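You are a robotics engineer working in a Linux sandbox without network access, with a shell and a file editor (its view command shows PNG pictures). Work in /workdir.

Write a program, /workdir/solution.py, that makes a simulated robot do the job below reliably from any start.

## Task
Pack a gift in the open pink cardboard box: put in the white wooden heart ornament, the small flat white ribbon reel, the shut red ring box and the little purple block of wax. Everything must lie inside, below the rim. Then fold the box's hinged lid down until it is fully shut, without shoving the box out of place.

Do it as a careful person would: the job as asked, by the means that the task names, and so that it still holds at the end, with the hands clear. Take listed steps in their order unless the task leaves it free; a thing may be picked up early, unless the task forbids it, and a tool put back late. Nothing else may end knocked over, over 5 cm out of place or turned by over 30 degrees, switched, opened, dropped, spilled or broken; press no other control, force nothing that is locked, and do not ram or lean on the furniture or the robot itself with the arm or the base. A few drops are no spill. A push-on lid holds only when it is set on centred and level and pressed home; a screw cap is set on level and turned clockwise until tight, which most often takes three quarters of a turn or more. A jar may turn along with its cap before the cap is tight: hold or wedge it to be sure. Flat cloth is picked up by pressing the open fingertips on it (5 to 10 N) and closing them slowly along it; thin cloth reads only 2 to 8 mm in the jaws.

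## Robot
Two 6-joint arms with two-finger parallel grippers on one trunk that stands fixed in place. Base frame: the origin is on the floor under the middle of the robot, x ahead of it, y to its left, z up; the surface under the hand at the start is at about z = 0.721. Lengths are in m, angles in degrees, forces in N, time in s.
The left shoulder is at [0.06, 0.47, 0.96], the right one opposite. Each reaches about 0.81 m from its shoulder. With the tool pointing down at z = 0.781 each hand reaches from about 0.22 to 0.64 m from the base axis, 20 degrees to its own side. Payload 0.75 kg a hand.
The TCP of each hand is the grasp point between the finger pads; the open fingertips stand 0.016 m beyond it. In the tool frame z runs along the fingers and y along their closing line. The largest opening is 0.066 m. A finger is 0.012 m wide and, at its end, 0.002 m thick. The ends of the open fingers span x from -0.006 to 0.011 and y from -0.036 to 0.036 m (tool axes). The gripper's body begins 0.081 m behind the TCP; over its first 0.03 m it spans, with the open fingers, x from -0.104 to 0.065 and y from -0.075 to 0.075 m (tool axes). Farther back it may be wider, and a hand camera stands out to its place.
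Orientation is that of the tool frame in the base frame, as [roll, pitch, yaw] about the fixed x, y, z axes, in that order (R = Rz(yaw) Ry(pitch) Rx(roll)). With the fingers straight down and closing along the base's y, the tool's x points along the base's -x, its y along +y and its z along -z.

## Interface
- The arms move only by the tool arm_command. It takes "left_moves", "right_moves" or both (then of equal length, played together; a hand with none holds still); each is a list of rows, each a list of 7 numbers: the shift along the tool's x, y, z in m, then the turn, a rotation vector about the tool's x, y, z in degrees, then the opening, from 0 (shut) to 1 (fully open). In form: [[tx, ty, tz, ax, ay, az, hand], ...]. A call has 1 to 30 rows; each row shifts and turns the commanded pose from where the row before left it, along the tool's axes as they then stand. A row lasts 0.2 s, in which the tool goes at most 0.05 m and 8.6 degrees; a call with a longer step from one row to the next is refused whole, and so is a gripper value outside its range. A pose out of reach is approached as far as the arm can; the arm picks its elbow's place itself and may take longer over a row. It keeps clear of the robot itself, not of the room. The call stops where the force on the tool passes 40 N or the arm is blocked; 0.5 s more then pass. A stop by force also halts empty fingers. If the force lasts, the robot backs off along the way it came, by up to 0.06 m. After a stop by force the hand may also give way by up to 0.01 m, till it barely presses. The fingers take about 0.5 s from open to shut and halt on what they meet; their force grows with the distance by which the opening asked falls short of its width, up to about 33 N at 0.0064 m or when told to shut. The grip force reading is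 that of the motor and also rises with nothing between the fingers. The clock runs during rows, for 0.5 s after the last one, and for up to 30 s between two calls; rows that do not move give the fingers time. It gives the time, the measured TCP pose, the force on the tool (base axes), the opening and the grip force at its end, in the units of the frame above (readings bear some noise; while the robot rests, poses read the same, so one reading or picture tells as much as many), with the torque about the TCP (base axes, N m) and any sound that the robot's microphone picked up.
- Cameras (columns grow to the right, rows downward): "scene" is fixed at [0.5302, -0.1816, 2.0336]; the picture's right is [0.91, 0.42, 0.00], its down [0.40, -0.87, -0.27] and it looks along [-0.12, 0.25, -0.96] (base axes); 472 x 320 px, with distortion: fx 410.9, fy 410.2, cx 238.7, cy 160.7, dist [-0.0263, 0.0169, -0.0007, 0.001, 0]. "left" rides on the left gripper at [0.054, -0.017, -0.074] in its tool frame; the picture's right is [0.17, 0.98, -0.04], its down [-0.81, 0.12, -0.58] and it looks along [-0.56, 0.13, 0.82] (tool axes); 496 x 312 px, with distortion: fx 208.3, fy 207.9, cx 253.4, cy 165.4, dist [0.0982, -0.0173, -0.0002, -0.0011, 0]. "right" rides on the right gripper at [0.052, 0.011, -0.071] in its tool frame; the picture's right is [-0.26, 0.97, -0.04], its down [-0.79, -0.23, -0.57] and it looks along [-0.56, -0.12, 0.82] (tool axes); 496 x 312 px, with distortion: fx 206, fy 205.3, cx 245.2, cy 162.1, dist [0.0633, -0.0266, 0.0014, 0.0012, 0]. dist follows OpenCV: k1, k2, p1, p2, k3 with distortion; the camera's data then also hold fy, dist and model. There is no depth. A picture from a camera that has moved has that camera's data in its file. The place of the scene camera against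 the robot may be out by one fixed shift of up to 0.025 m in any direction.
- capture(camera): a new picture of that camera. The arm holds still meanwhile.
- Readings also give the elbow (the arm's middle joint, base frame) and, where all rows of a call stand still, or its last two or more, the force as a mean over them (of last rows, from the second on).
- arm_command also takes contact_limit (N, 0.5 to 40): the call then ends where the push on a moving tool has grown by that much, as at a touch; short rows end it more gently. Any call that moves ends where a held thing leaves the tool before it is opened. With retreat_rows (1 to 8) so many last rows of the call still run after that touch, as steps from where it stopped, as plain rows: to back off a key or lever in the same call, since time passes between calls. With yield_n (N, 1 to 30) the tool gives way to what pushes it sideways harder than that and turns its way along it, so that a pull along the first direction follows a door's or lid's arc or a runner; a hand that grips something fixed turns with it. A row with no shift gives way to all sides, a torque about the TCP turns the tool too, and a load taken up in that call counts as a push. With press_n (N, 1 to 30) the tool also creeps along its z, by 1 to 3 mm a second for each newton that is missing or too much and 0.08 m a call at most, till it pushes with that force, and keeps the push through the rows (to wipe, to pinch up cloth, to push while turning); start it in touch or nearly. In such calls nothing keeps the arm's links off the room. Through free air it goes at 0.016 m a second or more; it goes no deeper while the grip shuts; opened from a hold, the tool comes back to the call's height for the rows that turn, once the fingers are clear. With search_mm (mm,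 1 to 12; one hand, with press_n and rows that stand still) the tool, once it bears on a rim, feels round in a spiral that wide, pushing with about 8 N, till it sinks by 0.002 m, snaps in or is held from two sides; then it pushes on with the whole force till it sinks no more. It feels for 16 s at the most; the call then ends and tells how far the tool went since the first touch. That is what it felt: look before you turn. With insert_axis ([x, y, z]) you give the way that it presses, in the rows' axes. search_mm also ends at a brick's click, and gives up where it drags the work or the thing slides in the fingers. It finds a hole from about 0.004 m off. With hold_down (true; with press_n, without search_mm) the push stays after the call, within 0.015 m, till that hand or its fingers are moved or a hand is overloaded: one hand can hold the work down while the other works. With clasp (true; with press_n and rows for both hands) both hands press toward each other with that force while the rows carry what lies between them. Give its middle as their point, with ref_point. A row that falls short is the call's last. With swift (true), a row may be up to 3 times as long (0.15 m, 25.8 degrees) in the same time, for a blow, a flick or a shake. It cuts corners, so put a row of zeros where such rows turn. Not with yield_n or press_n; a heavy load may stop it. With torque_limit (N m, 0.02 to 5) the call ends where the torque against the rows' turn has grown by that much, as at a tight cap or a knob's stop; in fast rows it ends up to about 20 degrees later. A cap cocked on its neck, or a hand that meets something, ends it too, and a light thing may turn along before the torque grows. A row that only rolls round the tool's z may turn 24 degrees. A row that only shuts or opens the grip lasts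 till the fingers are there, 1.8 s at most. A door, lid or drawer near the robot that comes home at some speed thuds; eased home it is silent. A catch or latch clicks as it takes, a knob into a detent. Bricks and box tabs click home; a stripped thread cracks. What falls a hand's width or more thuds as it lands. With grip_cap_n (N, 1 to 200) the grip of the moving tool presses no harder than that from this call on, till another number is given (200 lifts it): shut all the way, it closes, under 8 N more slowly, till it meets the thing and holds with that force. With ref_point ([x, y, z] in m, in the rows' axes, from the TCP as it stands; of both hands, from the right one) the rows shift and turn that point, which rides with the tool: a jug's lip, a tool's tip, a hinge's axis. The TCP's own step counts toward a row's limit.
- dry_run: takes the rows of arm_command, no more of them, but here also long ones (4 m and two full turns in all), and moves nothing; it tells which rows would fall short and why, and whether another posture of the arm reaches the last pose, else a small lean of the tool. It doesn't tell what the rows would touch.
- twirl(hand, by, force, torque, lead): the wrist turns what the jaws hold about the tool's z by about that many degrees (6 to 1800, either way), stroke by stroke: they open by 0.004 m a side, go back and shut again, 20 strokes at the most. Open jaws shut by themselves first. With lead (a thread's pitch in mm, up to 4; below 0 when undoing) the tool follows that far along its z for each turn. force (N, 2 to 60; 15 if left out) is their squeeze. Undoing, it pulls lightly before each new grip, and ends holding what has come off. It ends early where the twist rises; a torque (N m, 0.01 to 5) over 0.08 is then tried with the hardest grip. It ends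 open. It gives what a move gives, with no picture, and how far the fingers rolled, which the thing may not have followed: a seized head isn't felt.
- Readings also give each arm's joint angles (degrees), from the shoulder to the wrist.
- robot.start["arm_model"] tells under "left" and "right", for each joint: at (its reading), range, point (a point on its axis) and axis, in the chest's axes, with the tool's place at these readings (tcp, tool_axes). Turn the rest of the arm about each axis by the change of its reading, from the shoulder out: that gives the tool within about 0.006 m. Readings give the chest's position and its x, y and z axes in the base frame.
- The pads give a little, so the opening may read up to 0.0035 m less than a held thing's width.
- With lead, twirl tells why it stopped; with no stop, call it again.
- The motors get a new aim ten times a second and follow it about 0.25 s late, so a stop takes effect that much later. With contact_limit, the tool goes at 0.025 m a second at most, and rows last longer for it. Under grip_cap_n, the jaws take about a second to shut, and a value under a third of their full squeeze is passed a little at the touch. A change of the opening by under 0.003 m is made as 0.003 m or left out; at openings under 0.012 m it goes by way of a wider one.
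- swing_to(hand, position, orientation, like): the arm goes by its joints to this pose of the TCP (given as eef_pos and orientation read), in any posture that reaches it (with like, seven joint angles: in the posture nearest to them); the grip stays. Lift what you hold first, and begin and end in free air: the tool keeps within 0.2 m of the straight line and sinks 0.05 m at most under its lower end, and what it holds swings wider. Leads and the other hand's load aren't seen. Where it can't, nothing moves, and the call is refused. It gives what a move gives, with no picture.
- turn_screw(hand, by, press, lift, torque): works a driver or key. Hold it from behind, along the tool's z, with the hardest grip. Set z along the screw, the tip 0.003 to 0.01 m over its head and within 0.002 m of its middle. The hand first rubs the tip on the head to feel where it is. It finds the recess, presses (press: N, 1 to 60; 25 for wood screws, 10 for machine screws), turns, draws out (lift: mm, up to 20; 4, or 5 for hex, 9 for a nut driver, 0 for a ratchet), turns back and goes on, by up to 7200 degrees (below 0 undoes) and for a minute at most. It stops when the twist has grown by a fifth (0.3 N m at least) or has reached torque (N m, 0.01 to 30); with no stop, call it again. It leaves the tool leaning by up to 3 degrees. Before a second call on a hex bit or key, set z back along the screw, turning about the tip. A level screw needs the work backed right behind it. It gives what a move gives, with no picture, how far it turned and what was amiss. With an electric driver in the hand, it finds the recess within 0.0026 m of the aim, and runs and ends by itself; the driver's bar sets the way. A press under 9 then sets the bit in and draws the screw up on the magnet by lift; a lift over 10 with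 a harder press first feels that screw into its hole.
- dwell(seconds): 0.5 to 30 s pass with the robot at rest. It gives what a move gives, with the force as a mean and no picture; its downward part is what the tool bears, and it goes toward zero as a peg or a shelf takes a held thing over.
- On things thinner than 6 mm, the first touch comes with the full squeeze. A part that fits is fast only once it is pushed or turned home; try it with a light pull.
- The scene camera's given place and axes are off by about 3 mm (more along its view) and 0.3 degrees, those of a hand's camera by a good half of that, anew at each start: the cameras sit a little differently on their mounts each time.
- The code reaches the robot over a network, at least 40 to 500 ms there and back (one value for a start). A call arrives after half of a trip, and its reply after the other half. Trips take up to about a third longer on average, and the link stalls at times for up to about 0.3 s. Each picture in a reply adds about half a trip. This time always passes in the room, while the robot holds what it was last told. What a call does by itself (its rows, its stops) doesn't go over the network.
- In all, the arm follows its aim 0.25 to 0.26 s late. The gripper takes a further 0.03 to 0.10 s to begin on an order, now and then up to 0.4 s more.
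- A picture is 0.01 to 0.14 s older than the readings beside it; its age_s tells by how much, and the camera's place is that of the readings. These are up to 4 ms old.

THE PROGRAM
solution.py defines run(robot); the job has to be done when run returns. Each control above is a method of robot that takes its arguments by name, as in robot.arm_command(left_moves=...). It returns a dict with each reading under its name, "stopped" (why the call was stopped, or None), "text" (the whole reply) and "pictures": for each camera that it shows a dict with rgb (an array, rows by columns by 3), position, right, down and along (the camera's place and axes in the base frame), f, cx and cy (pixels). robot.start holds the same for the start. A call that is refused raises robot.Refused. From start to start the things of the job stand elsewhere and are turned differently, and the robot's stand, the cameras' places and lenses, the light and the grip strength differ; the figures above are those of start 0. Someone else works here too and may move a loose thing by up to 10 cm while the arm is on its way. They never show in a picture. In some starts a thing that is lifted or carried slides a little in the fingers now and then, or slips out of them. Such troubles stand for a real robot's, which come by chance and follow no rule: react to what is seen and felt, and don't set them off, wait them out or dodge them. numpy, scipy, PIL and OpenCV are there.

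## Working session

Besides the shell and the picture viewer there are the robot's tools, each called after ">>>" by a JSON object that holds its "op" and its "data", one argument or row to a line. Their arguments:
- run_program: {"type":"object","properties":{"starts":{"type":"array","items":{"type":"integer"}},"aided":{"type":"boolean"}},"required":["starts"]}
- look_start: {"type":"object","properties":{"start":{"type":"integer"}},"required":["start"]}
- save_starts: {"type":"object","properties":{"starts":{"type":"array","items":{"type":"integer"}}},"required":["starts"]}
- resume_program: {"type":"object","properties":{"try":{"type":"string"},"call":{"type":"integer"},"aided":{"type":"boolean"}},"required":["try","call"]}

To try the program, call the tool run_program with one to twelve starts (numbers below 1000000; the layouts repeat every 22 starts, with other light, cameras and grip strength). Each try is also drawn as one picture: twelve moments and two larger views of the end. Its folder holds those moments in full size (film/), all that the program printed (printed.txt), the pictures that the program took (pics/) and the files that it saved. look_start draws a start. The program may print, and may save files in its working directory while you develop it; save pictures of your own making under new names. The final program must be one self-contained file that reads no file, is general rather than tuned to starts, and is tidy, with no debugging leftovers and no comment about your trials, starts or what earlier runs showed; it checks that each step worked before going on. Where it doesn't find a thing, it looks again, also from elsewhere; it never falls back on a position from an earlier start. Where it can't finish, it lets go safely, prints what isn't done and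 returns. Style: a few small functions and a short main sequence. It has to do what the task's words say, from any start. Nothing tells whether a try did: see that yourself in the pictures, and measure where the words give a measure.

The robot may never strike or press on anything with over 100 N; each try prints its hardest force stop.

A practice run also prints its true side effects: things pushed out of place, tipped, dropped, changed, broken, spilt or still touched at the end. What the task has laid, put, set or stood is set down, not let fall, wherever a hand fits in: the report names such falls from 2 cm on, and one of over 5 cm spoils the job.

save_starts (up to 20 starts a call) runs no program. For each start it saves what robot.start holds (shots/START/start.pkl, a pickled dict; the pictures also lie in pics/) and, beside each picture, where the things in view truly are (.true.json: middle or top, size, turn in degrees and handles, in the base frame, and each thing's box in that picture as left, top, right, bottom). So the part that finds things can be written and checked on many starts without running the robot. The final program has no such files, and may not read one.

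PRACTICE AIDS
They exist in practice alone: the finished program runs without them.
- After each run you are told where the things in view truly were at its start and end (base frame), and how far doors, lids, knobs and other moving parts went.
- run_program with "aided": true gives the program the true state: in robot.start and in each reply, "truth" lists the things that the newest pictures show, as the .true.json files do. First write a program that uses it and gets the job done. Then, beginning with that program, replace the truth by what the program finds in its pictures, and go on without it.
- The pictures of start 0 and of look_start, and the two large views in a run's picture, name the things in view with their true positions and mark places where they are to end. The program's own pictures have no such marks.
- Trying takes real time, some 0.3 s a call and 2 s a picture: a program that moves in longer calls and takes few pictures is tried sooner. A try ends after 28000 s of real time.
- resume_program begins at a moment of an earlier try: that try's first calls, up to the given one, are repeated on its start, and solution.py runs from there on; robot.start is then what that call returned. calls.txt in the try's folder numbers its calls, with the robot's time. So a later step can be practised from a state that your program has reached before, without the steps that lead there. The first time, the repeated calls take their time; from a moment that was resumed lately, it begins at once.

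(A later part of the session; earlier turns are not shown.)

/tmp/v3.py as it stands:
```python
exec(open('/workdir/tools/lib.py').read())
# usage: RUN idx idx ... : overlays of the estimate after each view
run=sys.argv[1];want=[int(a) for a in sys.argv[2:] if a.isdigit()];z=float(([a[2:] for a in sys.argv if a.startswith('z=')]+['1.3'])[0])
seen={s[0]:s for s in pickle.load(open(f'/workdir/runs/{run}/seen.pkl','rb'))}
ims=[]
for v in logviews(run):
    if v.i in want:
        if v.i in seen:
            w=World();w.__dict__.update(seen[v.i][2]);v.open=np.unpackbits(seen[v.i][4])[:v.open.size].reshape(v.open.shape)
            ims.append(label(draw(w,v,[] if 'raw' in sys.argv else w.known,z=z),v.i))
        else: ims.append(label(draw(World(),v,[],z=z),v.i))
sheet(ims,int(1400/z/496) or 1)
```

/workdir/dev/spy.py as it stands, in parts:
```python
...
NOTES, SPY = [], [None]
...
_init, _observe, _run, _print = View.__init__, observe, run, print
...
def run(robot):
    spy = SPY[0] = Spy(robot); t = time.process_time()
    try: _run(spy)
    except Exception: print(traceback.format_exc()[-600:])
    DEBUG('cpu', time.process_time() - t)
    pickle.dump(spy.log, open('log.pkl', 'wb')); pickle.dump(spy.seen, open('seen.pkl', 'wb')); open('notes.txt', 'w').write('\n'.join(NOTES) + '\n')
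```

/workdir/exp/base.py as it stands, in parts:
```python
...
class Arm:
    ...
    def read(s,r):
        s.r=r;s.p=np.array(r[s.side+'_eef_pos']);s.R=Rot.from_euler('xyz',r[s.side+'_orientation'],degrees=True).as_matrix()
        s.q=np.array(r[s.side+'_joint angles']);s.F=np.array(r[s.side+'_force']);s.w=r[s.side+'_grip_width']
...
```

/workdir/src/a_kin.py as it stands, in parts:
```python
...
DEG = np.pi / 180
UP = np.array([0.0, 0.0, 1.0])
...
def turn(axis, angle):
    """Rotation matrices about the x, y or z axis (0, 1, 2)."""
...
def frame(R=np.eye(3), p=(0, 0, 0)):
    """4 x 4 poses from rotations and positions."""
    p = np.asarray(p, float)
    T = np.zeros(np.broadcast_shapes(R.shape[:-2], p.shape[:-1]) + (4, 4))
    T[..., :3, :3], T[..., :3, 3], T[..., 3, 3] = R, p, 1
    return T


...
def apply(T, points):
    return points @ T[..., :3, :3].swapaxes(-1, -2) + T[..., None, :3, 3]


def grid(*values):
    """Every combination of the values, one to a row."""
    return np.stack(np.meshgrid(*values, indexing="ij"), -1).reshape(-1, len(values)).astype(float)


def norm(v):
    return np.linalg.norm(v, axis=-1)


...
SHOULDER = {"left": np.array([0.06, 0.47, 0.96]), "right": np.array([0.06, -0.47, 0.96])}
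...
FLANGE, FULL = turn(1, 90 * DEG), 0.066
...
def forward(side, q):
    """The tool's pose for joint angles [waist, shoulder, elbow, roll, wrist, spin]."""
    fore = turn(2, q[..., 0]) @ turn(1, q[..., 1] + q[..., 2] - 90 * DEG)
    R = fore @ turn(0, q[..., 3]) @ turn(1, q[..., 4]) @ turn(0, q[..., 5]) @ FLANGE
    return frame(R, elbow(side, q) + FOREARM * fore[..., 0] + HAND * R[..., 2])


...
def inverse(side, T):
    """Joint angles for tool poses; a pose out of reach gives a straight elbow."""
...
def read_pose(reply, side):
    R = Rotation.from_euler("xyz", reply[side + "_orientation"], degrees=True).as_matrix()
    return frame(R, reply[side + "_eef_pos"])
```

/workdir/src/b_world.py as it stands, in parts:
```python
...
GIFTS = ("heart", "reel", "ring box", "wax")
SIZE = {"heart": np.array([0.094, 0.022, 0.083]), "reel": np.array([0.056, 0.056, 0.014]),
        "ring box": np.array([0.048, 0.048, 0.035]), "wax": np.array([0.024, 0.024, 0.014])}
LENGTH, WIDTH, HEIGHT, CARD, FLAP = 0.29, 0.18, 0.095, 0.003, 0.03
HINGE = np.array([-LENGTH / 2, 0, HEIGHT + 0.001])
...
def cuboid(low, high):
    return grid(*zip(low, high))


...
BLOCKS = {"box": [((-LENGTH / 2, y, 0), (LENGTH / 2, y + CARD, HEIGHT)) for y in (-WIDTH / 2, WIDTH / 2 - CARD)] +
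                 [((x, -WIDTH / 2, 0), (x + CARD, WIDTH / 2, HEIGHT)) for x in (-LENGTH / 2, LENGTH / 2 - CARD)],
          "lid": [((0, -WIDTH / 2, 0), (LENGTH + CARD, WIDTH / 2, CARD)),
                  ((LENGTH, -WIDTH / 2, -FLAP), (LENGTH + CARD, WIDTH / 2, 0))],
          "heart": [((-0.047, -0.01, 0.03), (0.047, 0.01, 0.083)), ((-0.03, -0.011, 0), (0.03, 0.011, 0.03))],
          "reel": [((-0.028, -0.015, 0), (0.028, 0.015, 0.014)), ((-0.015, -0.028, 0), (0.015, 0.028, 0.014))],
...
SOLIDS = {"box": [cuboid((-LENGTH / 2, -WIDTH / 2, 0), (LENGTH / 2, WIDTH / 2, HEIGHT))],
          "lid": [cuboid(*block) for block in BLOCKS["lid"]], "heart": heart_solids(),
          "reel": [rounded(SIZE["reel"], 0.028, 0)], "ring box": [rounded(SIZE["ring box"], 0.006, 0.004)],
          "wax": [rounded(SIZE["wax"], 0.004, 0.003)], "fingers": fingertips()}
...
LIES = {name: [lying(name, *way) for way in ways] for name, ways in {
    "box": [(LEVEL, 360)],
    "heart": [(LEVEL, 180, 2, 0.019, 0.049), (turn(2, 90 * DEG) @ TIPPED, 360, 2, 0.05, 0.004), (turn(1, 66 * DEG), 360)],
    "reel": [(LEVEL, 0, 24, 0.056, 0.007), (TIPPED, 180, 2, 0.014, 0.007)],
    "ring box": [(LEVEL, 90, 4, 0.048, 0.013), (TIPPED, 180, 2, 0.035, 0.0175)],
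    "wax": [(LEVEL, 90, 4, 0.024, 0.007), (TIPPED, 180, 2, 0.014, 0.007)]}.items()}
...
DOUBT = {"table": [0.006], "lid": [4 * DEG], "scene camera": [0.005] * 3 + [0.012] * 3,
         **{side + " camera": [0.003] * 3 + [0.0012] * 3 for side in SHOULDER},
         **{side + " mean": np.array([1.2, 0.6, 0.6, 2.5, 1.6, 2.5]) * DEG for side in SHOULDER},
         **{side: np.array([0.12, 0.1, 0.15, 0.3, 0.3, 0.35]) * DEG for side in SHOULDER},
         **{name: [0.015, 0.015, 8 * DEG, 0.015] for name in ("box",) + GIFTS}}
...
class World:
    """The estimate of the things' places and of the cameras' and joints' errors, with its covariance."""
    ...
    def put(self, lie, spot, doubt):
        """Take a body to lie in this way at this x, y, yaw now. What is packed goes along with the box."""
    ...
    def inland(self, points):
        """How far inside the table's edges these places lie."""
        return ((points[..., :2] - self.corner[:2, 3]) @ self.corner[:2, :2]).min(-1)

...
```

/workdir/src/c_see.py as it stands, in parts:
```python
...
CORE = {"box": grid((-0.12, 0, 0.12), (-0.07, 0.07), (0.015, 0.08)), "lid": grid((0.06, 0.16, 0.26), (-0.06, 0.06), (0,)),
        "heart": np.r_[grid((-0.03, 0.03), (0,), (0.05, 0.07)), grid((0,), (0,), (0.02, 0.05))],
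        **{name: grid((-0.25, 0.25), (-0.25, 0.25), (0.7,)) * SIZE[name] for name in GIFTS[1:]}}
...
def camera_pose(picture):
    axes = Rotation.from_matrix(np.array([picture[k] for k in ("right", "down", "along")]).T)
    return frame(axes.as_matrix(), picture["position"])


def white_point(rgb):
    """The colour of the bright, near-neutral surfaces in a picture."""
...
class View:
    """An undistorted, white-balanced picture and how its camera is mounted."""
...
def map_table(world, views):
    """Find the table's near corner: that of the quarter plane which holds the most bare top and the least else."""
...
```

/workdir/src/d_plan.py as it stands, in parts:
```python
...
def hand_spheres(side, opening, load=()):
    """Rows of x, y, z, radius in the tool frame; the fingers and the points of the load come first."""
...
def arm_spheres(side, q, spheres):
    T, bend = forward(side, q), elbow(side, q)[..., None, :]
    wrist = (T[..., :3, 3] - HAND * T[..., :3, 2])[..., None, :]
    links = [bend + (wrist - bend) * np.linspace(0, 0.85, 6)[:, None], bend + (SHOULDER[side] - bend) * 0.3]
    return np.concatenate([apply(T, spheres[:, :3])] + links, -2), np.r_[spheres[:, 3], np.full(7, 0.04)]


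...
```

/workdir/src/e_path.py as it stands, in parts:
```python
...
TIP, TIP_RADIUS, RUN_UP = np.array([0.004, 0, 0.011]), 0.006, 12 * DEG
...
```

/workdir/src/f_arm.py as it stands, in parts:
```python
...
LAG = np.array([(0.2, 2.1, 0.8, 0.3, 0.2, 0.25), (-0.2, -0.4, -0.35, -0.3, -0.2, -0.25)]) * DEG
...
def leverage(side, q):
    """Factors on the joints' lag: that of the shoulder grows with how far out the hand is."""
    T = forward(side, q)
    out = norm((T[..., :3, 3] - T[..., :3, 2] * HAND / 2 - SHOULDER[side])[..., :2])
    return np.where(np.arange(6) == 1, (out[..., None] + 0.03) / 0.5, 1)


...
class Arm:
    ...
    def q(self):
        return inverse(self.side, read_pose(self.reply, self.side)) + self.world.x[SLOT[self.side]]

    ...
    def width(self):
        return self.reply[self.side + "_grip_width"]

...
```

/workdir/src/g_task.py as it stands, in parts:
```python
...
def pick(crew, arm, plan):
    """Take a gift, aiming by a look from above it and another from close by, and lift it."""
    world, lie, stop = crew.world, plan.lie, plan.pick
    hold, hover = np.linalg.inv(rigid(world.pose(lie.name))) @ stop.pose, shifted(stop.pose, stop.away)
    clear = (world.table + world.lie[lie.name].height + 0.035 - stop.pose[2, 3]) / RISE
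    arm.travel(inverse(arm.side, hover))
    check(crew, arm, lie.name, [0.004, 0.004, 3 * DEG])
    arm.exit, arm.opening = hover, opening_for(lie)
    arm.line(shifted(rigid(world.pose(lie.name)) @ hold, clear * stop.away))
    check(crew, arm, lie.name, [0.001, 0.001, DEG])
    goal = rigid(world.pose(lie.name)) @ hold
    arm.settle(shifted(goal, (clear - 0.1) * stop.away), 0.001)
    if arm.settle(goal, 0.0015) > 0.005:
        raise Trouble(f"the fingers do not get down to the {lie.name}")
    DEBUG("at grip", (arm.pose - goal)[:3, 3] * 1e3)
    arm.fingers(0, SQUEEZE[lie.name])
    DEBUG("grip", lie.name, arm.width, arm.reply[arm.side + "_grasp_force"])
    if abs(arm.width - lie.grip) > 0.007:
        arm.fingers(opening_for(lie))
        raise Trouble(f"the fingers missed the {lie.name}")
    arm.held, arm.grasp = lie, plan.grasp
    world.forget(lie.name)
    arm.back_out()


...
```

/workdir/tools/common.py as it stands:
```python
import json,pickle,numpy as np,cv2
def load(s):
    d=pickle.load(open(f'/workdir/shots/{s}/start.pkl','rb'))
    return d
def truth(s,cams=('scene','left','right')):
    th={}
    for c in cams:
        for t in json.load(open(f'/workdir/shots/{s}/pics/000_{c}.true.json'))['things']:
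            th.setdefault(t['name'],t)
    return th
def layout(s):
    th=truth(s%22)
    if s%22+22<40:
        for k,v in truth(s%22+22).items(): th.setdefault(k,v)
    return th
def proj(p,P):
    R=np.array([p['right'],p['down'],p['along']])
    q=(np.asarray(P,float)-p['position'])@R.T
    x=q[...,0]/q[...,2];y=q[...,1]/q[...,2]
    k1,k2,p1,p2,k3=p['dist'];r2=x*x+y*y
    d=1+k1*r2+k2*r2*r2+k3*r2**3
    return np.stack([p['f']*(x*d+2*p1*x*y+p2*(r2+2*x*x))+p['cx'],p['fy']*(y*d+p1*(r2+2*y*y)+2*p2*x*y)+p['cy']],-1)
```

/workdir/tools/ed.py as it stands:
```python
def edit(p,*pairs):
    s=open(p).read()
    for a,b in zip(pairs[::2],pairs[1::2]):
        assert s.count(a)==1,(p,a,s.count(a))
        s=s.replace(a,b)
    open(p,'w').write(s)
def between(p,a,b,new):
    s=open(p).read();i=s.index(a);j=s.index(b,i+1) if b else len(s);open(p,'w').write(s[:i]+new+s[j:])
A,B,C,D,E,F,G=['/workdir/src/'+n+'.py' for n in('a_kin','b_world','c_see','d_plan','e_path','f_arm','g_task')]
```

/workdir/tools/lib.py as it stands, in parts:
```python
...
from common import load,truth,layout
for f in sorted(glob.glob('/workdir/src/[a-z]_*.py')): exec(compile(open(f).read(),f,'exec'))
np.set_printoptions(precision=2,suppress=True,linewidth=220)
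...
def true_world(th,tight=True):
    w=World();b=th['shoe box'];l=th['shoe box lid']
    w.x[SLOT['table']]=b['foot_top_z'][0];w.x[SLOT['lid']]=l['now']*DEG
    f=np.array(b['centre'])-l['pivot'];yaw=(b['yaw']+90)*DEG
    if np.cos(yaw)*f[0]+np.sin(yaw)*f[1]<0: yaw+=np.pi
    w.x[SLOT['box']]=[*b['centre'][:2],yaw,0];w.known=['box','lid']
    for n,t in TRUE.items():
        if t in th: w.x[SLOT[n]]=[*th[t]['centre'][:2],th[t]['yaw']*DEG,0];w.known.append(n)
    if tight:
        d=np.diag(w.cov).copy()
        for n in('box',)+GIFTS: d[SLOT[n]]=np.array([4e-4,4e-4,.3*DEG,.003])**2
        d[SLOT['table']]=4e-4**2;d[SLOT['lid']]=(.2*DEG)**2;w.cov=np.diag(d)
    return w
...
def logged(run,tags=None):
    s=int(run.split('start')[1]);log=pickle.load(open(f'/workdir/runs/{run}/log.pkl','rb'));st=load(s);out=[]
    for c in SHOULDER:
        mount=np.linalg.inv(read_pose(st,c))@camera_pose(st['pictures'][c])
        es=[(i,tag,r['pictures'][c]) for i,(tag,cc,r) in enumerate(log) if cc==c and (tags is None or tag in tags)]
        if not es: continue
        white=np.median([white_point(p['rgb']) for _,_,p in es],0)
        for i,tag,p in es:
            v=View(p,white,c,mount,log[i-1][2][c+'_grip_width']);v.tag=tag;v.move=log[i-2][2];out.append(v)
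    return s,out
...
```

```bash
# ---------------------------------------------------------------- shutting the lid

AJAR, SHUT = 7 * DEG, 1.2 * DEG


def gauge_lid(crew):
    """Measure the lid's angle: roughly by the scene camera, then from close by."""
    world, view = crew.world, crew.scene.view()
    strayed(world, view, "box", 0.13)
    angles = np.arange(0, 106, 1.5) * DEG
    scores = [evidence(world.with_lid(angle), [view], world.lie["box"], world.spot("box")[None], 1.2)[0] for angle in angles]
    world.x[SLOT["lid"]] = angles[np.argmax(scores - 0.5 * abs(angles - world.lid))]
    DEBUG("gauge", world.lid / DEG)
    world.loosen("lid", [4 * DEG])
    world.loosen("box", [0.003, 0.003, DEG])
    observe(world, view)
    corners = np.vstack([apply(world.pose(name), SOLIDS[name][0]) for name in ("box", "lid")])
    crew.nearest("box").look_at(corners, np.ones(len(corners)), 0.35)


def press(arm):
    """Push straight down, a little harder each time, until the catch has clicked."""
    for _ in range(20):
        clicked = "click" in arm.reply["text"]
        arm.send(shifted(arm.aim, np.outer((-0.001, -0.002), UP)))
        DEBUG("press", arm.pose[2, 3] * 1e3 - arm.world.table * 1e3, arm.reply[arm.side + "_force"])
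        if clicked:
            return


def push_lid(crew, end):
    """Push the lid toward this angle with the shut fingertips, and press it home if that angle is 0."""
    side, way, angles = plan_stroke(crew.world, end)
    DEBUG("stroke", side, way, angles[[0, -1]] / DEG)
    world, arm = crew.world.with_lid(crew.world.lid), crew.arm(side)
    arm.fingers(0)
    arm.travel(inverse(side, on_lid(world, angles[0], way)))
    watch_box(crew)
    marks = np.linspace(angles[0], angles[-1], len(angles) // 4 + 2)
    for a, b in zip(marks, marks[1:]):
        arm.exit = on_lid(world, a, way)
        arm.follow(np.r_[[arm.q], inverse(side, on_lid(world, np.linspace(a, b, 40), way))], 0.3)
        crew.world.x[SLOT["lid"]] = b
        DEBUG("lid", b / DEG, (arm.pose - on_lid(world, b, way))[:3, 3] * 1e3, arm.reply[side + "_force"])
    if angles[-1] == 0:
        press(arm)
    arm.park()


def shut_lid(crew):
    for _ in range(5):
        gauge_lid(crew)
        if crew.world.lid < SHUT:
            return
        push_lid(crew, AJAR if crew.world.lid > 3 * AJAR else 0)
    raise Trouble("the lid is not shut")


# ---------------------------------------------------------------- the job

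def clear_hands(crew):
    """Set down on free table what a hand still holds, and take both arms out of the way."""
    for arm in crew.arms:
        arm.back_out()
        if arm.held:
            spots, extra = table_spots(crew.world, arm.held)
            place(crew, arm, best_stop(crew.world, arm.side, spots @ arm.grasp, carrying(arm.side, arm.held, arm.grasp), (), extra))
        arm.park()


def persist(crew, tries, *steps):
    """Take the steps, and start over after a trouble. Tells whether they were got through."""
    for _ in range(tries):
        try:
            for step in steps:
                step(crew)
            return True
        except (Trouble, crew.robot.Refused) as trouble:
            print("Trouble:", trouble)
    return False


def run(robot):
    crew = Crew(robot)
    for arm in crew.arms:
        arm.follow(np.linspace(arm.q, HOME[arm.side], 40))
    if not persist(crew, 5, clear_hands, pack_gifts):
        print("Not done: the lid is open, and these are not known to be packed:", ", ".join(unpacked(crew.world)) or "none")
    elif not persist(crew, 3, clear_hands, shut_lid):
        print("Not done: the gifts are packed, but the lid is not fully shut")
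    persist(crew, 3, clear_hands)
''')
edit('/workdir/dev/spy.py','''            return r
        return call
''','''            news = []
            for t in r.get('truth', []):
                if t['name'] in ('heart ornament', 'ribbon reel', 'ring box', 'wax melt', 'shoe box', 'shoe box lid'):
                    now = np.array([t['now']] if 'now' in t else [*np.array(t['centre']) * 1e3, t['yaw'], t['tilt']]).round().astype(int)
                    if abs(now - s.truth.get(t['name'], -999)).max() > 1:
                        s.truth[t['name']] = now; news.append(t['name'].replace('shoe box lid', 'lid').replace('shoe ', '')[:4] + ' ' + ' '.join(map(str, now)))
            if news: DEBUG('TRUE', '; '.join(news))
            return r
        return call
    truth = {}
''')
EE
bash tools/build.sh; cat > /tmp/t8.py <<'E'
exec(open('/workdir/tools/lib.py').read())
def DEBUG(*a): pass
for s in range(int(sys.argv[1]),40,2):
    st=load(s);tw=true_world(layout(s));p=st['pictures']['scene'];v=View(p,white_point(p['rgb']),'scene');w=World();out=[];t=time.time()
    for n in('box','ring box','wax'):
        fs=[search(w,[v],l,anywhere) for l in LIES[n]];f=fs[0]
        if f.spot is None: out.append(n+' none');continue
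        w.put(f.lie,f.spot,[.03,.03,.1]);e=norm((w.spot(n)-tw.spot(n))[:2]) if n in tw.known else -1
        out.append(f"{n[:4]} {'/'.join('%.1f'%f.score for f in fs)} {e*1e3:.0f}{' BAD' if e>.04 else ''}")
    print(s,' | '.join(out),f'{time.time()-t:.1f}s')
E
export OMP_NUM_THREADS=1; python3 /tmp/t8.py 0 > /tmp/o0 2>&1 & python3 /tmp/t8.py 1 >/tmp/o1 2>&1; wait; sort -n /tmp/o0 /tmp/o1
```

```text
[45] see l box:0.76 lid:0.76 hear:0.44 fing:0.66 lid 98.3
0 box 3.7 16 | ring 2.9/2.0 16 | wax 1.7/1.3 16 1.5s
1 box 4.2 9 | ring 2.4/2.5 8 | wax 1.9/1.2 8 1.5s
2 box 3.9 19 | ring 3.0/1.9 5 | wax 2.2/1.1 5 1.4s
3 box 5.0 30 | ring 3.1/1.8 12 | wax 1.5/1.1 11 1.4s
4 box 4.6 8 | ring 2.9/1.8 8 | wax 1.2/1.0 7 1.4s
5 box 8.2 11 | ring 2.3/2.4 10 | wax 1.9/1.3 11 1.5s
6 box 5.3 4 | ring 3.4/2.1 6 | wax 1.8/1.4 7 1.4s
7 box 5.6 8 | ring 2.9/2.2 9 | wax 1.9/1.0 9 1.4s
8 box 5.1 1 | ring 2.5/2.1 0 | wax 1.5/1.4 2 1.4s
9 box 7.0 5 | ring 2.7/1.8 7 | wax 1.3/1.3 8 1.5s
10 box 6.9 13 | ring 1.1/1.1 20 | wax 1.3/1.2 17 1.3s
11 box 3.4 15 | ring 3.0/2.1 13 | wax 1.8/1.0 12 1.3s
12 box 5.1 8 | ring 2.6/1.7 11 | wax 1.7/1.2 11 1.3s
13 box 3.2 14 | ring 1.8/1.3 16 | wax 1.5/1.1 14 1.4s
14 box 1.1 33 | ring 3.5/2.0 3 | wax 2.0/1.1 3 1.3s
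15 box 4.9 9 | ring 2.4/2.3 11 | wax 1.9/1.3 9 1.4s
16 box 4.2 10 | ring 2.2/1.4 11 | wax 1.4/1.2 10 1.4s
17 box 5.2 19 | ring 3.2/2.5 17 | wax 2.4/1.2 16 1.5s
18 box 6.8 13 | ring 3.2/1.6 11 | wax 1.9/1.2 12 1.4s
19 box 4.3 18 | ring 2.4/1.9 7 | wax 1.6/1.0 7 1.3s
20 box 5.9 17 | ring 3.3/2.0 16 | wax 1.9/1.2 15 1.3s
21 box 6.5 13 | ring 2.7/1.7 14 | wax 2.1/1.4 14 1.3s
22 box 5.1 3 | ring 3.1/2.2 4 | wax 1.7/1.5 5 1.3s
23 box 5.0 16 | ring 2.5/2.4 15 | wax 2.0/1.2 17 1.3s
24 box 3.3 14 | ring 3.1/1.8 14 | wax 1.7/1.4 12 1.4s
25 box 5.0 1 | ring 3.0/1.8 3 | wax 1.2/1.3 0 1.3s
26 box 3.1 9 | ring 2.3/1.9 15 | wax 1.1/1.0 15 1.3s
27 box 5.7 17 | ring 2.2/1.6 16 | wax 1.8/1.1 18 1.4s
28 box 3.9 5 | ring 2.6/2.4 3 | wax 2.0/1.1 6 1.3s
29 box 4.6 12 | ring 3.1/2.0 12 | wax 1.3/1.2 12 1.4s
30 box 6.2 17 | ring 3.3/2.0 13 | wax 1.8/1.2 10 1.3s
31 box 5.6 12 | ring 1.8/1.6 9 | wax 1.3/1.2 7 1.4s
32 box 6.7 10 | ring 1.6/1.1 17 | wax 1.4/1.3 16 1.3s
33 box 3.1 23 | ring 3.1/2.3 19 | wax 2.0/1.2 21 1.4s
34 box 4.4 31 | ring 2.2/1.2 14 | wax 1.4/1.2 14 1.3s
35 box 4.7 3 | ring 1.2/1.2 1 | wax 1.1/1.0 3 1.3s
36 box 2.2 6 | ring 3.0/2.0 8 | wax 1.7/1.0 8 1.3s
37 box 5.0 10 | ring 2.2/2.3 6 | wax 1.5/1.2 6 1.3s
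38 box 4.8 9 | ring 2.3/1.3 10 | wax 1.3/1.1 8 1.3s
39 box 4.2 13 | ring 3.5/2.6 12 | wax 2.0/1.1 11 1.3s
```

>>> {"op": "run_program", "data": {
  "starts": [0,3,6,8],
  "aided": true
}}

```text
start 0: the program ran to its end; ended at 6 s after 3 calls; force stops 0; side effects: none; picture: runs/014_start0/film.png
truly, at the start (base frame, m): heart ornament middle [0.322, -0.046, 0.763], turned -33.0 degrees; shoe box middle [0.645, 0.192, 0.769], turned 164.0 degrees; ribbon reel middle [0.294, 0.062, 0.728], turned 72.0 degrees; ring box middle [0.426, 0.257, 0.731], turned 92.0 degrees; wax melt middle [0.308, 0.285, 0.728], turned -173.0 degrees; shoe box lid middle [0.599, 0.032, 0.967], turned to 98.0 degrees (shut 0.0, open 105.0); punch lever middle [0.34, -0.246, 0.919], turned to -0.0 degrees (shut 0.0, open 35.0); punch ram middle [0.339, -0.197, 0.81], slid to -0.0 (shut 0.0, open 0.016)
truly, at the end (base frame, m): heart ornament middle [0.322, -0.046, 0.763], turned -33.0 degrees; shoe box middle [0.645, 0.192, 0.769], turned 164.0 degrees; ribbon reel middle [0.294, 0.062, 0.728], turned 72.0 degrees; ring box middle [0.426, 0.257, 0.731], turned 92.0 degrees; wax melt middle [0.308, 0.285, 0.728], turned -173.0 degrees; shoe box lid middle [0.599, 0.032, 0.967], turned to 98.0 degrees (shut 0.0, open 105.0); punch lever middle [0.34, -0.246, 0.919], turned to -0.0 degrees (shut 0.0, open 35.0)
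truly, parts that move: shoe box lid turns from 0 (shut) to 105 (open) degrees: 98 at the start, 98 to 98 on the way, 98 at the end; punch lever turns from 0 (shut) to 35 (open) degrees: -0 at the start, -0 to -0 on the way, -0 at the end; punch ram slides from 0 (shut) to 16 (open) mm: -0 at the start, -0 to -0 on the way, -0 at the end
~~~~^^^^^^
  File "solution.py", line 1202, in survey
    views = [find_box(crew)]
             ~~~~~~~~^^^^^^
  File "solution.py", line 1192, in find_box
    observe(world, view)
    ~~~~~~~^^^^^^^^^^^^^
  File "solution.py", line 1459, in observe
    before = state(); m = _observe(world, view)
  File "solution.py", line 1458, in <lambda>
    state = lambda: {k: pickle.loads(pickle.dumps(v)) for k, v in world.__dict__.items() if k != 'room'}
                                     ~~~~~~~~~~~~^^^
_pickle.PicklingError: Can't pickle <class '<run_path>.Lie'>: import of module '<run_path>' failed

start 3: the program ran to its end; ended at 6 s after 3 calls; force stops 0; side effects: none; picture: runs/014_start3/film.png
truly, at the start (base frame, m): heart ornament middle [0.304, -0.205, 0.754], turned -34.0 degrees; shoe box middle [0.566, 0.026, 0.76], turned -140.0 degrees; ribbon reel middle [0.284, -0.124, 0.719], turned -13.0 degrees; ring box middle [0.306, 0.006, 0.722], turned 65.0 degrees; wax melt middle [0.29, 0.141, 0.719], turned -40.0 degrees; shoe box lid middle [0.685, -0.116, 0.955], turned to 105.0 degrees (shut 0.0, open 105.0); punch lever middle [0.326, -0.447, 0.91], turned to -0.0 degrees (shut 0.0, open 35.0)
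truly, at the end (base frame, m): heart ornament middle [0.304, -0.205, 0.754], turned -34.0 degrees; shoe box middle [0.566, 0.026, 0.76], turned -140.0 degrees; ribbon reel middle [0.284, -0.124, 0.719], turned -13.0 degrees; ring box middle [0.306, 0.006, 0.722], turned 65.0 degrees; wax melt middle [0.29, 0.141, 0.719], turned -40.0 degrees; shoe box lid middle [0.685, -0.116, 0.955], turned to 105.0 degrees (shut 0.0, open 105.0); punch lever middle [0.326, -0.447, 0.91], turned to -0.0 degrees (shut 0.0, open 35.0)
truly, parts that move: shoe box lid turns from 0 (shut) to 105 (open) degrees: 105 at the start, 105 to 105 on the way, 105 at the end; punch lever turns from 0 (shut) to 35 (open) degrees: -0 at the start, -0 to -0 on the way, -0 at the end; punch ram slides from 0 (shut) to 16 (open) mm: -0 at the start, -0 to -0 on the way, -0 at the end
~~~~^^^^^^
  File "solution.py", line 1202, in survey
    views = [find_box(crew)]
             ~~~~~~~~^^^^^^
  File "solution.py", line 1192, in find_box
    observe(world, view)
    ~~~~~~~^^^^^^^^^^^^^
  File "solution.py", line 1459, in observe
    before = state(); m = _observe(world, view)
  File "solution.py", line 1458, in <lambda>
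    state = lambda: {k: pickle.loads(pickle.dumps(v)) for k, v in world.__dict__.items() if k != 'room'}
                                     ~~~~~~~~~~~~^^^
_pickle.PicklingError: Can't pickle <class '<run_path>.Lie'>: import of module '<run_path>' failed

start 6: the program ran to its end; ended at 3 s after 3 calls; force stops 0; side effects: none; picture: runs/014_start6/film.png
truly, at the start (base frame, m): heart ornament middle [0.696, -0.197, 0.768], turned -151.0 degrees; shoe box middle [0.606, 0.147, 0.774], turned 164.0 degrees; ribbon reel middle [0.41, 0.03, 0.734], turned 61.0 degrees; ring box middle [0.434, -0.058, 0.737], turned 177.0 degrees; wax melt middle [0.592, -0.168, 0.734], turned 46.0 degrees; shoe box lid middle [0.56, -0.013, 0.973], turned to 97.7 degrees (shut 0.0, open 105.0)
truly, at the end (base frame, m): heart ornament middle [0.696, -0.197, 0.768], turned -151.0 degrees; shoe box middle [0.606, 0.147, 0.774], turned 164.0 degrees; ribbon reel middle [0.41, 0.03, 0.734], turned 61.0 degrees; ring box middle [0.434, -0.058, 0.737], turned 177.0 degrees; wax melt middle [0.592, -0.168, 0.734], turned 46.0 degrees; shoe box lid middle [0.56, -0.013, 0.973], turned to 97.7 degrees (shut 0.0, open 105.0)
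truly, parts that move: shoe box lid turns from 0 (shut) to 105 (open) degrees: 97.7 at the start, 97.7 to 97.7 on the way, 97.7 at the end
~~~~^^^^^^
  File "solution.py", line 1202, in survey
    views = [find_box(crew)]
             ~~~~~~~~^^^^^^
  File "solution.py", line 1192, in find_box
    observe(world, view)
    ~~~~~~~^^^^^^^^^^^^^
  File "solution.py", line 1459, in observe
    before = state(); m = _observe(world, view)
  File "solution.py", line 1458, in <lambda>
    state = lambda: {k: pickle.loads(pickle.dumps(v)) for k, v in world.__dict__.items() if k != 'room'}
                                     ~~~~~~~~~~~~^^^
_pickle.PicklingError: Can't pickle <class '<run_path>.Lie'>: import of module '<run_path>' failed

start 8: the program ran to its end; ended at 4 s after 3 calls; force stops 0; side effects: none; picture: runs/014_start8/film.png
truly, at the start (base frame, m): heart ornament middle [0.432, -0.192, 0.766], turned -16.0 degrees; shoe box middle [0.536, -0.042, 0.773], turned 60.0 degrees; ribbon reel middle [0.356, -0.101, 0.732], turned 167.0 degrees; ring box middle [0.427, 0.174, 0.735], turned -22.0 degrees; wax melt middle [0.313, 0.181, 0.732], turned 85.0 degrees; shoe box lid middle [0.388, 0.042, 0.971], turned to 99.0 degrees (shut 0.0, open 105.0); punch lever middle [0.318, -0.399, 0.923], turned to -0.0 degrees (shut 0.0, open 35.0); punch ram middle [0.318, -0.351, 0.813], slid to -0.0 (shut 0.0, open 0.016); leather punch press middle [0.318, -0.388, 0.786], turned 0.0 degrees; label printer lid middle [0.444, -0.291, 0.795], turned to -0.0 degrees (shut 0.0, open 105.0); leather tab middle [0.407, -0.461, 0.727], turned 0.0 degrees
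truly, at the end (base frame, m): heart ornament middle [0.432, -0.192, 0.766], turned -16.0 degrees; shoe box middle [0.536, -0.042, 0.773], turned 60.0 degrees; ribbon reel middle [0.356, -0.101, 0.732], turned 167.0 degrees; ring box middle [0.427, 0.174, 0.735], turned -22.0 degrees; wax melt middle [0.313, 0.181, 0.732], turned 85.0 degrees; shoe box lid middle [0.388, 0.042, 0.971], turned to 99.0 degrees (shut 0.0, open 105.0); punch lever middle [0.318, -0.399, 0.923], turned to -0.0 degrees (shut 0.0, open 35.0)
truly, parts that move: shoe box lid turns from 0 (shut) to 105 (open) degrees: 99 at the start, 99 to 99 on the way, 99 at the end; punch lever turns from 0 (shut) to 35 (open) degrees: -0 at the start, -0 to -0 on the way, -0 at the end; punch ram slides from 0 (shut) to 16 (open) mm: -0 at the start, -0 to -0 on the way, -0 at the end; label printer lid turns from 0 (shut) to 105 (open) degrees: -0 at the start, -0 to -0 on the way, -0 at the end
~~~~^^^^^^
  File "solution.py", line 1202, in survey
    views = [find_box(crew)]
             ~~~~~~~~^^^^^^
  File "solution.py", line 1192, in find_box
    observe(world, view)
    ~~~~~~~^^^^^^^^^^^^^
  File "solution.py", line 1459, in observe
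    before = state(); m = _observe(world, view)
  File "solution.py", line 1458, in <lambda>
    state = lambda: {k: pickle.loads(pickle.dumps(v)) for k, v in world.__dict__.items() if k != 'room'}
                                     ~~~~~~~~~~~~^^^
_pickle.PicklingError: Can't pickle <class '<run_path>.Lie'>: import of module '<run_path>' failed
```

```bash
cd /workdir && python3 - <<'EE'
exec(open('/workdir/tools/ed.py').read())
edit('/workdir/dev/spy.py',"for k, v in world.__dict__.items() if k != 'room'}","for k, v in {**world.__dict__, 'lie': {n: tuple(l) for n, l in world.lie.items()}}.items() if k != 'room'}")
open('/workdir/tools/lib.py','a').write('''
def DEBUG(*a): pass
def restore(d):
    w=World();w.__dict__.update(d);w.lie={n:next(l for l in LIES[n] if np.allclose(l.frame[:3,:3],t[1][:3,:3])) for n,t in w.lie.items()};return w
''')
edit('/tmp/v3.py',"w=World();w.__dict__.update(seen[v.i][2])","w=restore(seen[v.i][2])")
EE
cat > tools/fake.py <<'E'
"""Offline stand-in: python3 tools/fake.py START [move=NAME:CALL:dx:dy:dyaw] [slip=NAME:LIE:ROWS] [lie=NAME:K] ..."""
import sys,os,glob,time
sys.path.insert(0,'/workdir/tools')
from common import load,layout
for f in sorted(glob.glob('/workdir/src/[a-z]_*.py'))+['/workdir/dev/spy.py']: exec(compile(open(f).read(),f,'exec'))
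TRUE={'heart':'heart ornament','reel':'ribbon reel','ring box':'ring box','wax':'wax melt'}
COL={'heart':(1.1,1.1,1.08),'reel':(1.12,1.12,1.12),'ring box':(.9,.15,.2),'wax':(.5,.3,.7),'box':(1.15,.66,.78),'lid':(1.15,.66,.78)}
def hull(c):
    e=np.unique(ConvexHull(c).equations.round(6),axis=0);return e.astype(np.float32),c.mean(0),norm(c-c.mean(0)).max()
HULL={n:[hull(c) for c in SOLIDS[n]] for n in GIFTS+('lid',)}
HULL['box']=[hull(cuboid(*b)) for b in BLOCKS['box']+[((-LENGTH/2,-WIDTH/2,0),(LENGTH/2,WIDTH/2,CARD))]]
class Fake:
    class Refused(Exception): pass
    def __init__(s,n,args):
        s.start=load(n);th=layout(n);s.rng=np.random.default_rng(n);b=th['shoe box'];l=th['shoe box lid'];s.table=b['foot_top_z'][0];s.lid=l['now']*DEG
        f=np.array(b['centre'])-l['pivot'];yaw=(b['yaw']+90)*DEG
        if np.cos(yaw)*f[0]+np.sin(yaw)*f[1]<0: yaw+=np.pi
        s.T={'box':frame(turn(2,yaw),[*b['centre'][:2],s.table])}
        for k,t in TRUE.items(): s.T[k]=frame(turn(2,th[t]['yaw']*DEG),[*th[t]['centre'][:2],s.table])
        s.clutter=[(frame(turn(2,t['yaw']*DEG),t['centre']),hull(cuboid(-np.array(t['size'])/2-1e-3,np.array(t['size'])/2))) for k,t in th.items() if 'size' in t and k not in list(TRUE.values())+['shoe box'] and t['foot_top_z'][0]>s.table-.01 and t['centre'][0]<1]
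        p=s.start['pictures']['scene'];v=View(p,white_point(p['rgb']),'scene');w=World();w.x[0]=s.table;w.x[1]=s.lid;w.put(LIES['box'][0],np.r_[b['centre'][:2],yaw],[.01]*3);map_table(w,[v]);s.w=w
        s.off={k:s.rng.normal(size=6)*DOUBT[k+' mean']*.8 for k in SHOULDER};s.q={k:inverse(k,read_pose(s.start,k)) for k in SHOULDER}
        s.aim={k:forward(k,s.q[k]-LAG.mean(0)*leverage(k,s.q[k])) for k in SHOULDER};s.width={k:FULL for k in SHOULDER};s.held=None;s.t=0;s.calls=0;s.rows=0
        s.mount={k:np.linalg.inv(read_pose(s.start,k))@camera_pose(s.start['pictures'][k]) for k in SHOULDER};s.rays={}
        s.args=[(a.split('=')[0],a.split('=')[1].replace('_',' ').split(':')) for a in args if '=' in a]
        for k,a in s.args:
            if k=='lie': s.T[a[0]]=s.T[a[0]]@LIES[a[0]][int(a[1])].frame
    def tcp(s,k): return forward(k,s.q[k]+s.off[k])
    def inside(s,n): return (abs((np.linalg.inv(s.T['box'])@s.T[n])[:2,3])<(LENGTH/2,WIDTH/2)).all()
    def rest(s,n,lie=None):
        lie=lie or max(LIES[n],key=lambda l:l.frame[2,:3]@s.T[n][2,:3]);T=s.T[n]@np.linalg.inv(lie.frame);c=apply(s.T[n],CORE[n]).mean(0)
        s.T[n]=frame(turn(2,np.arctan2(T[1,0],T[0,0])),[0,0,s.table+CARD*s.inside(n)])@lie.frame;s.T[n][:2,3]+=(c-apply(s.T[n],CORE[n]).mean(0))[:2];s.held=None
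    def arm_command(s,left_moves=None,right_moves=None,**kw):
        k='left' if left_moves else 'right';stopped=None;text='';s.calls+=1
        for key,a in s.args:
            if key=='move' and int(a[1])==s.calls:
                p=s.T[a[0]][:3,3];M=frame(turn(2,float(a[4])*DEG),p+[float(a[2]),float(a[3]),0])@frame(p=-p)
                for n in [a[0]]+[g for g in GIFTS if a[0]=='box' and s.inside(g) and not(s.held and s.held[0]==g)]: s.T[n]=M@s.T[n]
        for row in left_moves or right_moves:
            if norm(np.array(row[:3]))>.05 or norm(np.array(row[3:6]))>8.6 or not 0<=row[6]<=1: raise s.Refused('long row')
        for row in left_moves or right_moves:
            s.t+=.2;s.aim[k]=s.aim[k]@frame(Rotation.from_rotvec(row[3:6],degrees=True).as_matrix(),row[:3]);c=inverse(k,s.aim[k]);lv=leverage(k,c)
            s.q[k]=np.clip(s.q[k],c+LAG[1]*lv*.9,c+LAG[0]*lv*1.1);T=s.tcp(k);want=row[6]*FULL
            if s.held and s.held[1]==k:
                n=s.held[0];s.T[n]=T@s.held[2];s.rows+=1
                slip=[a for key,a in s.args if key=='slip' and a[0]==n and int(a[2])==s.rows]
                if slip: s.rest(n,LIES[n][int(slip[0][1])]);slip[0][0]='';s.width[k]=0;stopped='the held thing left the tool';break
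                if want>s.width[k]: s.rest(n);s.width[k]=want
            else:
                for n in GIFTS if want==0 and s.width[k]>0 else ():
                    ys=np.arange(-.04,.04,.0005);P=apply(np.linalg.inv(s.T[n])@T,np.c_[ys*0+.004,ys,ys*0+.011]);m=np.any([(P@e[:,:3].T+e[:,3]).max(1)<0 for e,_,_ in HULL[n]],0)
                    if m.any(): want=np.ptp(ys[m]);s.held=n,k,frame(p=(0,-ys[m].mean(),0))@np.linalg.inv(T)@s.T[n];s.rows=0
                s.width[k]=want
            p=apply(np.linalg.inv(s.T['box'])@T,TIP[None])[0]-HINGE;r=np.hypot(p[0],p[2]);a=np.arctan2(p[2],p[0])-.009/r
            if s.width[k]==0 and abs(p[1])<.09 and r<.29 and s.lid-.2<a<s.lid:
                if a<.005<s.lid: text+='heard: click'
                s.lid=a*(a>=.005)
        if stopped: s.aim[k]=forward(k,s.q[k])
        s.t+=1;out={'stopped':stopped,'text':text,'t':s.t}
        for k in SHOULDER:
            T=forward(k,s.q[k]);out.update({k+'_eef_pos':T[:3,3].tolist(),k+'_orientation':Rotation.from_matrix(T[:3,:3]).as_euler('xyz',degrees=True).tolist(),k+'_grip_width':s.width[k],k+'_force':[0,0,0],k+'_grasp_force':0})
        return out
    def capture(s,camera):
        p=dict(s.start['pictures'][camera]);H,W=p['rgb'].shape[:2];C=camera_pose(p);s.T['lid']=s.T['box']@frame(turn(1,-s.lid),HINGE)
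        things=[(s.T[n],h,COL[n]) for n in s.T for h in HULL[n]]+[(T,h,(.2,.4,.35)) for T,h in s.clutter]
        if camera!='scene':
            G=forward(camera,s.q[camera])@s.mount[camera];p.update(position=G[:3,3],right=G[:3,0],down=G[:3,1],along=G[:3,2]);C=s.tcp(camera)@s.mount[camera]
            for c in SOLIDS['fingers']: things.append((s.tcp(camera),hull(np.r_[c,2*c[4:]-c[:4]]-np.sign(c[0,1])*np.array([0,(FULL-s.width[camera])/2,0])),(.1,.1,.1)))
        else:
            for k in SHOULDER:
                c,r=arm_spheres(k,s.q[k],hand_spheres(k,FULL));things+=[(np.eye(4),hull((c[i][:,None]+cuboid([-.02]*3,[.02]*3)).reshape(-1,3)),(.1,.1,.1)) for i in(slice(12,31),slice(30,37))]
        if camera not in s.rays:
            u=cv2.undistortPoints(grid(range(H),range(W))[:,None,::-1].copy(),np.array([[p['f'],0,p['cx']],[0,p['fy'],p['cy']],[0,0,1]]),np.array(p['dist']))[:,0];u=np.c_[u,np.ones(H*W)];s.rays[camera]=u/norm(u)[:,None]
        d=s.rays[camera]@C[:3,:3].T;eye=C[:3,3];z=(s.table-eye[2])/np.minimum(d[:,2],-1e-3);g=eye+d*z[:,None]
        img=np.where(((s.w.inland(g)>0)&(g[:,0]>.18))[:,None],1,np.array([.2,.25,.25]))
        for n in GIFTS: img*=1-.3*np.exp(-((g-apply(s.T[n],CORE[n]).mean(0)*(1,1,0)-UP*s.table)**2).sum(1)/SIZE[n][0]**2)[:,None]
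        for T,(e,c,r),col in things:
            v=apply(T,c[None])[0]-eye;i=np.flatnonzero(d@v>np.sqrt(v@v-r*r)) if norm(v)>r else np.arange(len(d))
            N=np.float32(e[:,:3]@T[:3,:3].T);rate=N@np.float32(d[i]).T+1e-9;t=np.float32(-(N@(eye-T[:3,3])+e[:,3]))[:,None]/rate
            tin=np.where(rate<0,t,-9);a=tin.max(0);hit=(a>0)&(a<np.where(rate>0,t,9).min(0))&(a<z[i]);i=i[hit];z[i]=a[hit];img[i]=np.outer(.72+N[tin[:,hit].argmax(0)]@(.12,.08,.28),col)
        img=cv2.GaussianBlur(img.reshape(H,W,3),(0,0),.8)*190+s.rng.normal(0,2,(H,W,3));p['rgb']=np.clip(img,0,255).astype(np.uint8);s.t+=.4
        return {'pictures':{camera:p}}
n=int(sys.argv[1]);tag=([a for a in sys.argv[2:] if '=' not in a]+[''])[0];d=f'/workdir/runs/fake{tag}_start{n}';os.makedirs(d,exist_ok=True);os.chdir(d)
r=Fake(n,sys.argv[2:]);run(r)
_print(sys.argv[1:],'in',[f'{g}:{r.T[g][2,2]:.1f}' for g in GIFTS if r.inside(g)],f'lid {r.lid/DEG:.0f} t {r.t:.0f} cpu {time.process_time():.0f}','plans',[' '.join(l.split()[2:]) for l in NOTES if ' plan ' in l and float(l.split()[-2])+float(l.split()[-3])>.9])
E
export OMP_NUM_THREADS=1; python3 tools/fake.py 0 > /tmp/o0 2>&1 & python3 tools/fake.py 3 slip=heart:1:14 move=box:60:0.03:-0.05:10 >/tmp/o1 2>&1; wait; cat /tmp/o0 /tmp/o1
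```

```text
['0'] in ['heart:1.0', 'reel:1.0', 'ring box:1.0', 'wax:1.0'] lid 98 t 272 cpu 81 plans []
Trouble: the heart slipped out of the fingers
Trouble: the box has moved
['3', 'slip=heart:1:14', 'move=box:60:0.03:-0.05:10'] in ['heart:0.0', 'reel:1.0', 'ring box:1.0', 'wax:1.0'] lid -0 t 560 cpu 159 plans ['reel left 0.146 1.36 20']
```

```bash
cd /workdir && tail -8 runs/fake_start0/notes.txt; grep -E "locate|strayed|plan" runs/fake_start3/notes.txt; grep route runs/fake_start[03]/notes.txt | awk '$4>0.2' | cut -d: -f2 | tr '\n' ';'; python3 /tmp/v3.py fake_start0 $(grep " see " runs/fake_start0/notes.txt | tail -2 | sed 's/\[\([0-9]*\)\].*/\1/')
```

```text
[118] see l box:0.87 hear:0.71 reel:0.78 ring:0.86 wax:0.85 fing:0.84 lid 97.8
[118] route 0.00148 0.00148 8.9e-11
[120] gauge 0
[120] see s box:0.73 lid:0.71 lid -2.0
[120] route 8.93e-11 4.71e-06 4.71e-06
[122] see l box:0.75 lid:0.48 fing:0.87 lid -1.0
[122] route 4.64e-06 4.64e-06 8.9e-11
[123] cpu 80.3
[3] locate box [0.58 0.01 2.26] [5.9]
[3] locate wax [0.29 0.14 0.87] [1.8, 1.1]
[3] locate ring box [0.31 0.01 1.15] [3.4, 1.8]
[22] locate wax [0.29 0.14 0.87] [10.7, 4.3]
[22] locate ring box [0.31 0.01 1.12] [22.7, 9.1]
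[22] locate reel [ 0.28 -0.12  0.19] [20.5, 4.2]
[22] locate heart [ 0.3  -0.2   2.54] [21.9, 1.2, 4.8]
[22] plan heart right 0.155 0.464 30
[36] locate box [0.57 0.02 2.27] [10.7]
[36] locate wax [0.29 0.14 0.87] [1.8, 1.2]
[36] locate ring box [0.31 0.01 1.15] [3.4, 1.8]
[53] locate wax [0.29 0.14 0.87] [15.8, 4.5]
[53] locate ring box [0.31 0.01 1.13] [11.9, 5.4]
[53] locate reel [ 0.28 -0.12  0.18] [13.1, 2.1]
[53] locate heart [ 0.72 -0.07  1.04] [1.1, 19.6, 1.3]
[53] plan heart right 0.0764 0.0901 20
[74] plan heart left 0.131 0.268 40
[96] plan reel left 0.082 0.138 30
[101] strayed? box [ 30.25 -50.     9.9 ] 11.1 -7.12
[104] locate box [ 0.6  -0.03  2.44] [11.2]
[104] locate wax [0.29 0.14 0.94] [1.8, 1.1]
[104] locate ring box [0.31 0.01 1.16] [3.4, 1.8]
[121] locate wax [0.29 0.14 0.87] [14.9, 6.5]
[121] locate ring box [0.31 0.01 1.13] [25.7, 9.2]
[121] locate reel [ 0.28 -0.12  0.16] [22.5, 2.6]
[121] plan reel left 0.146 1.36 20
[143] plan ring box left 0.174 0.368 40
[146] strayed? ring box [ 0.28 -3.07 -8.21] 1.51 0
[164] plan wax left 0.0207 0.563 20
```

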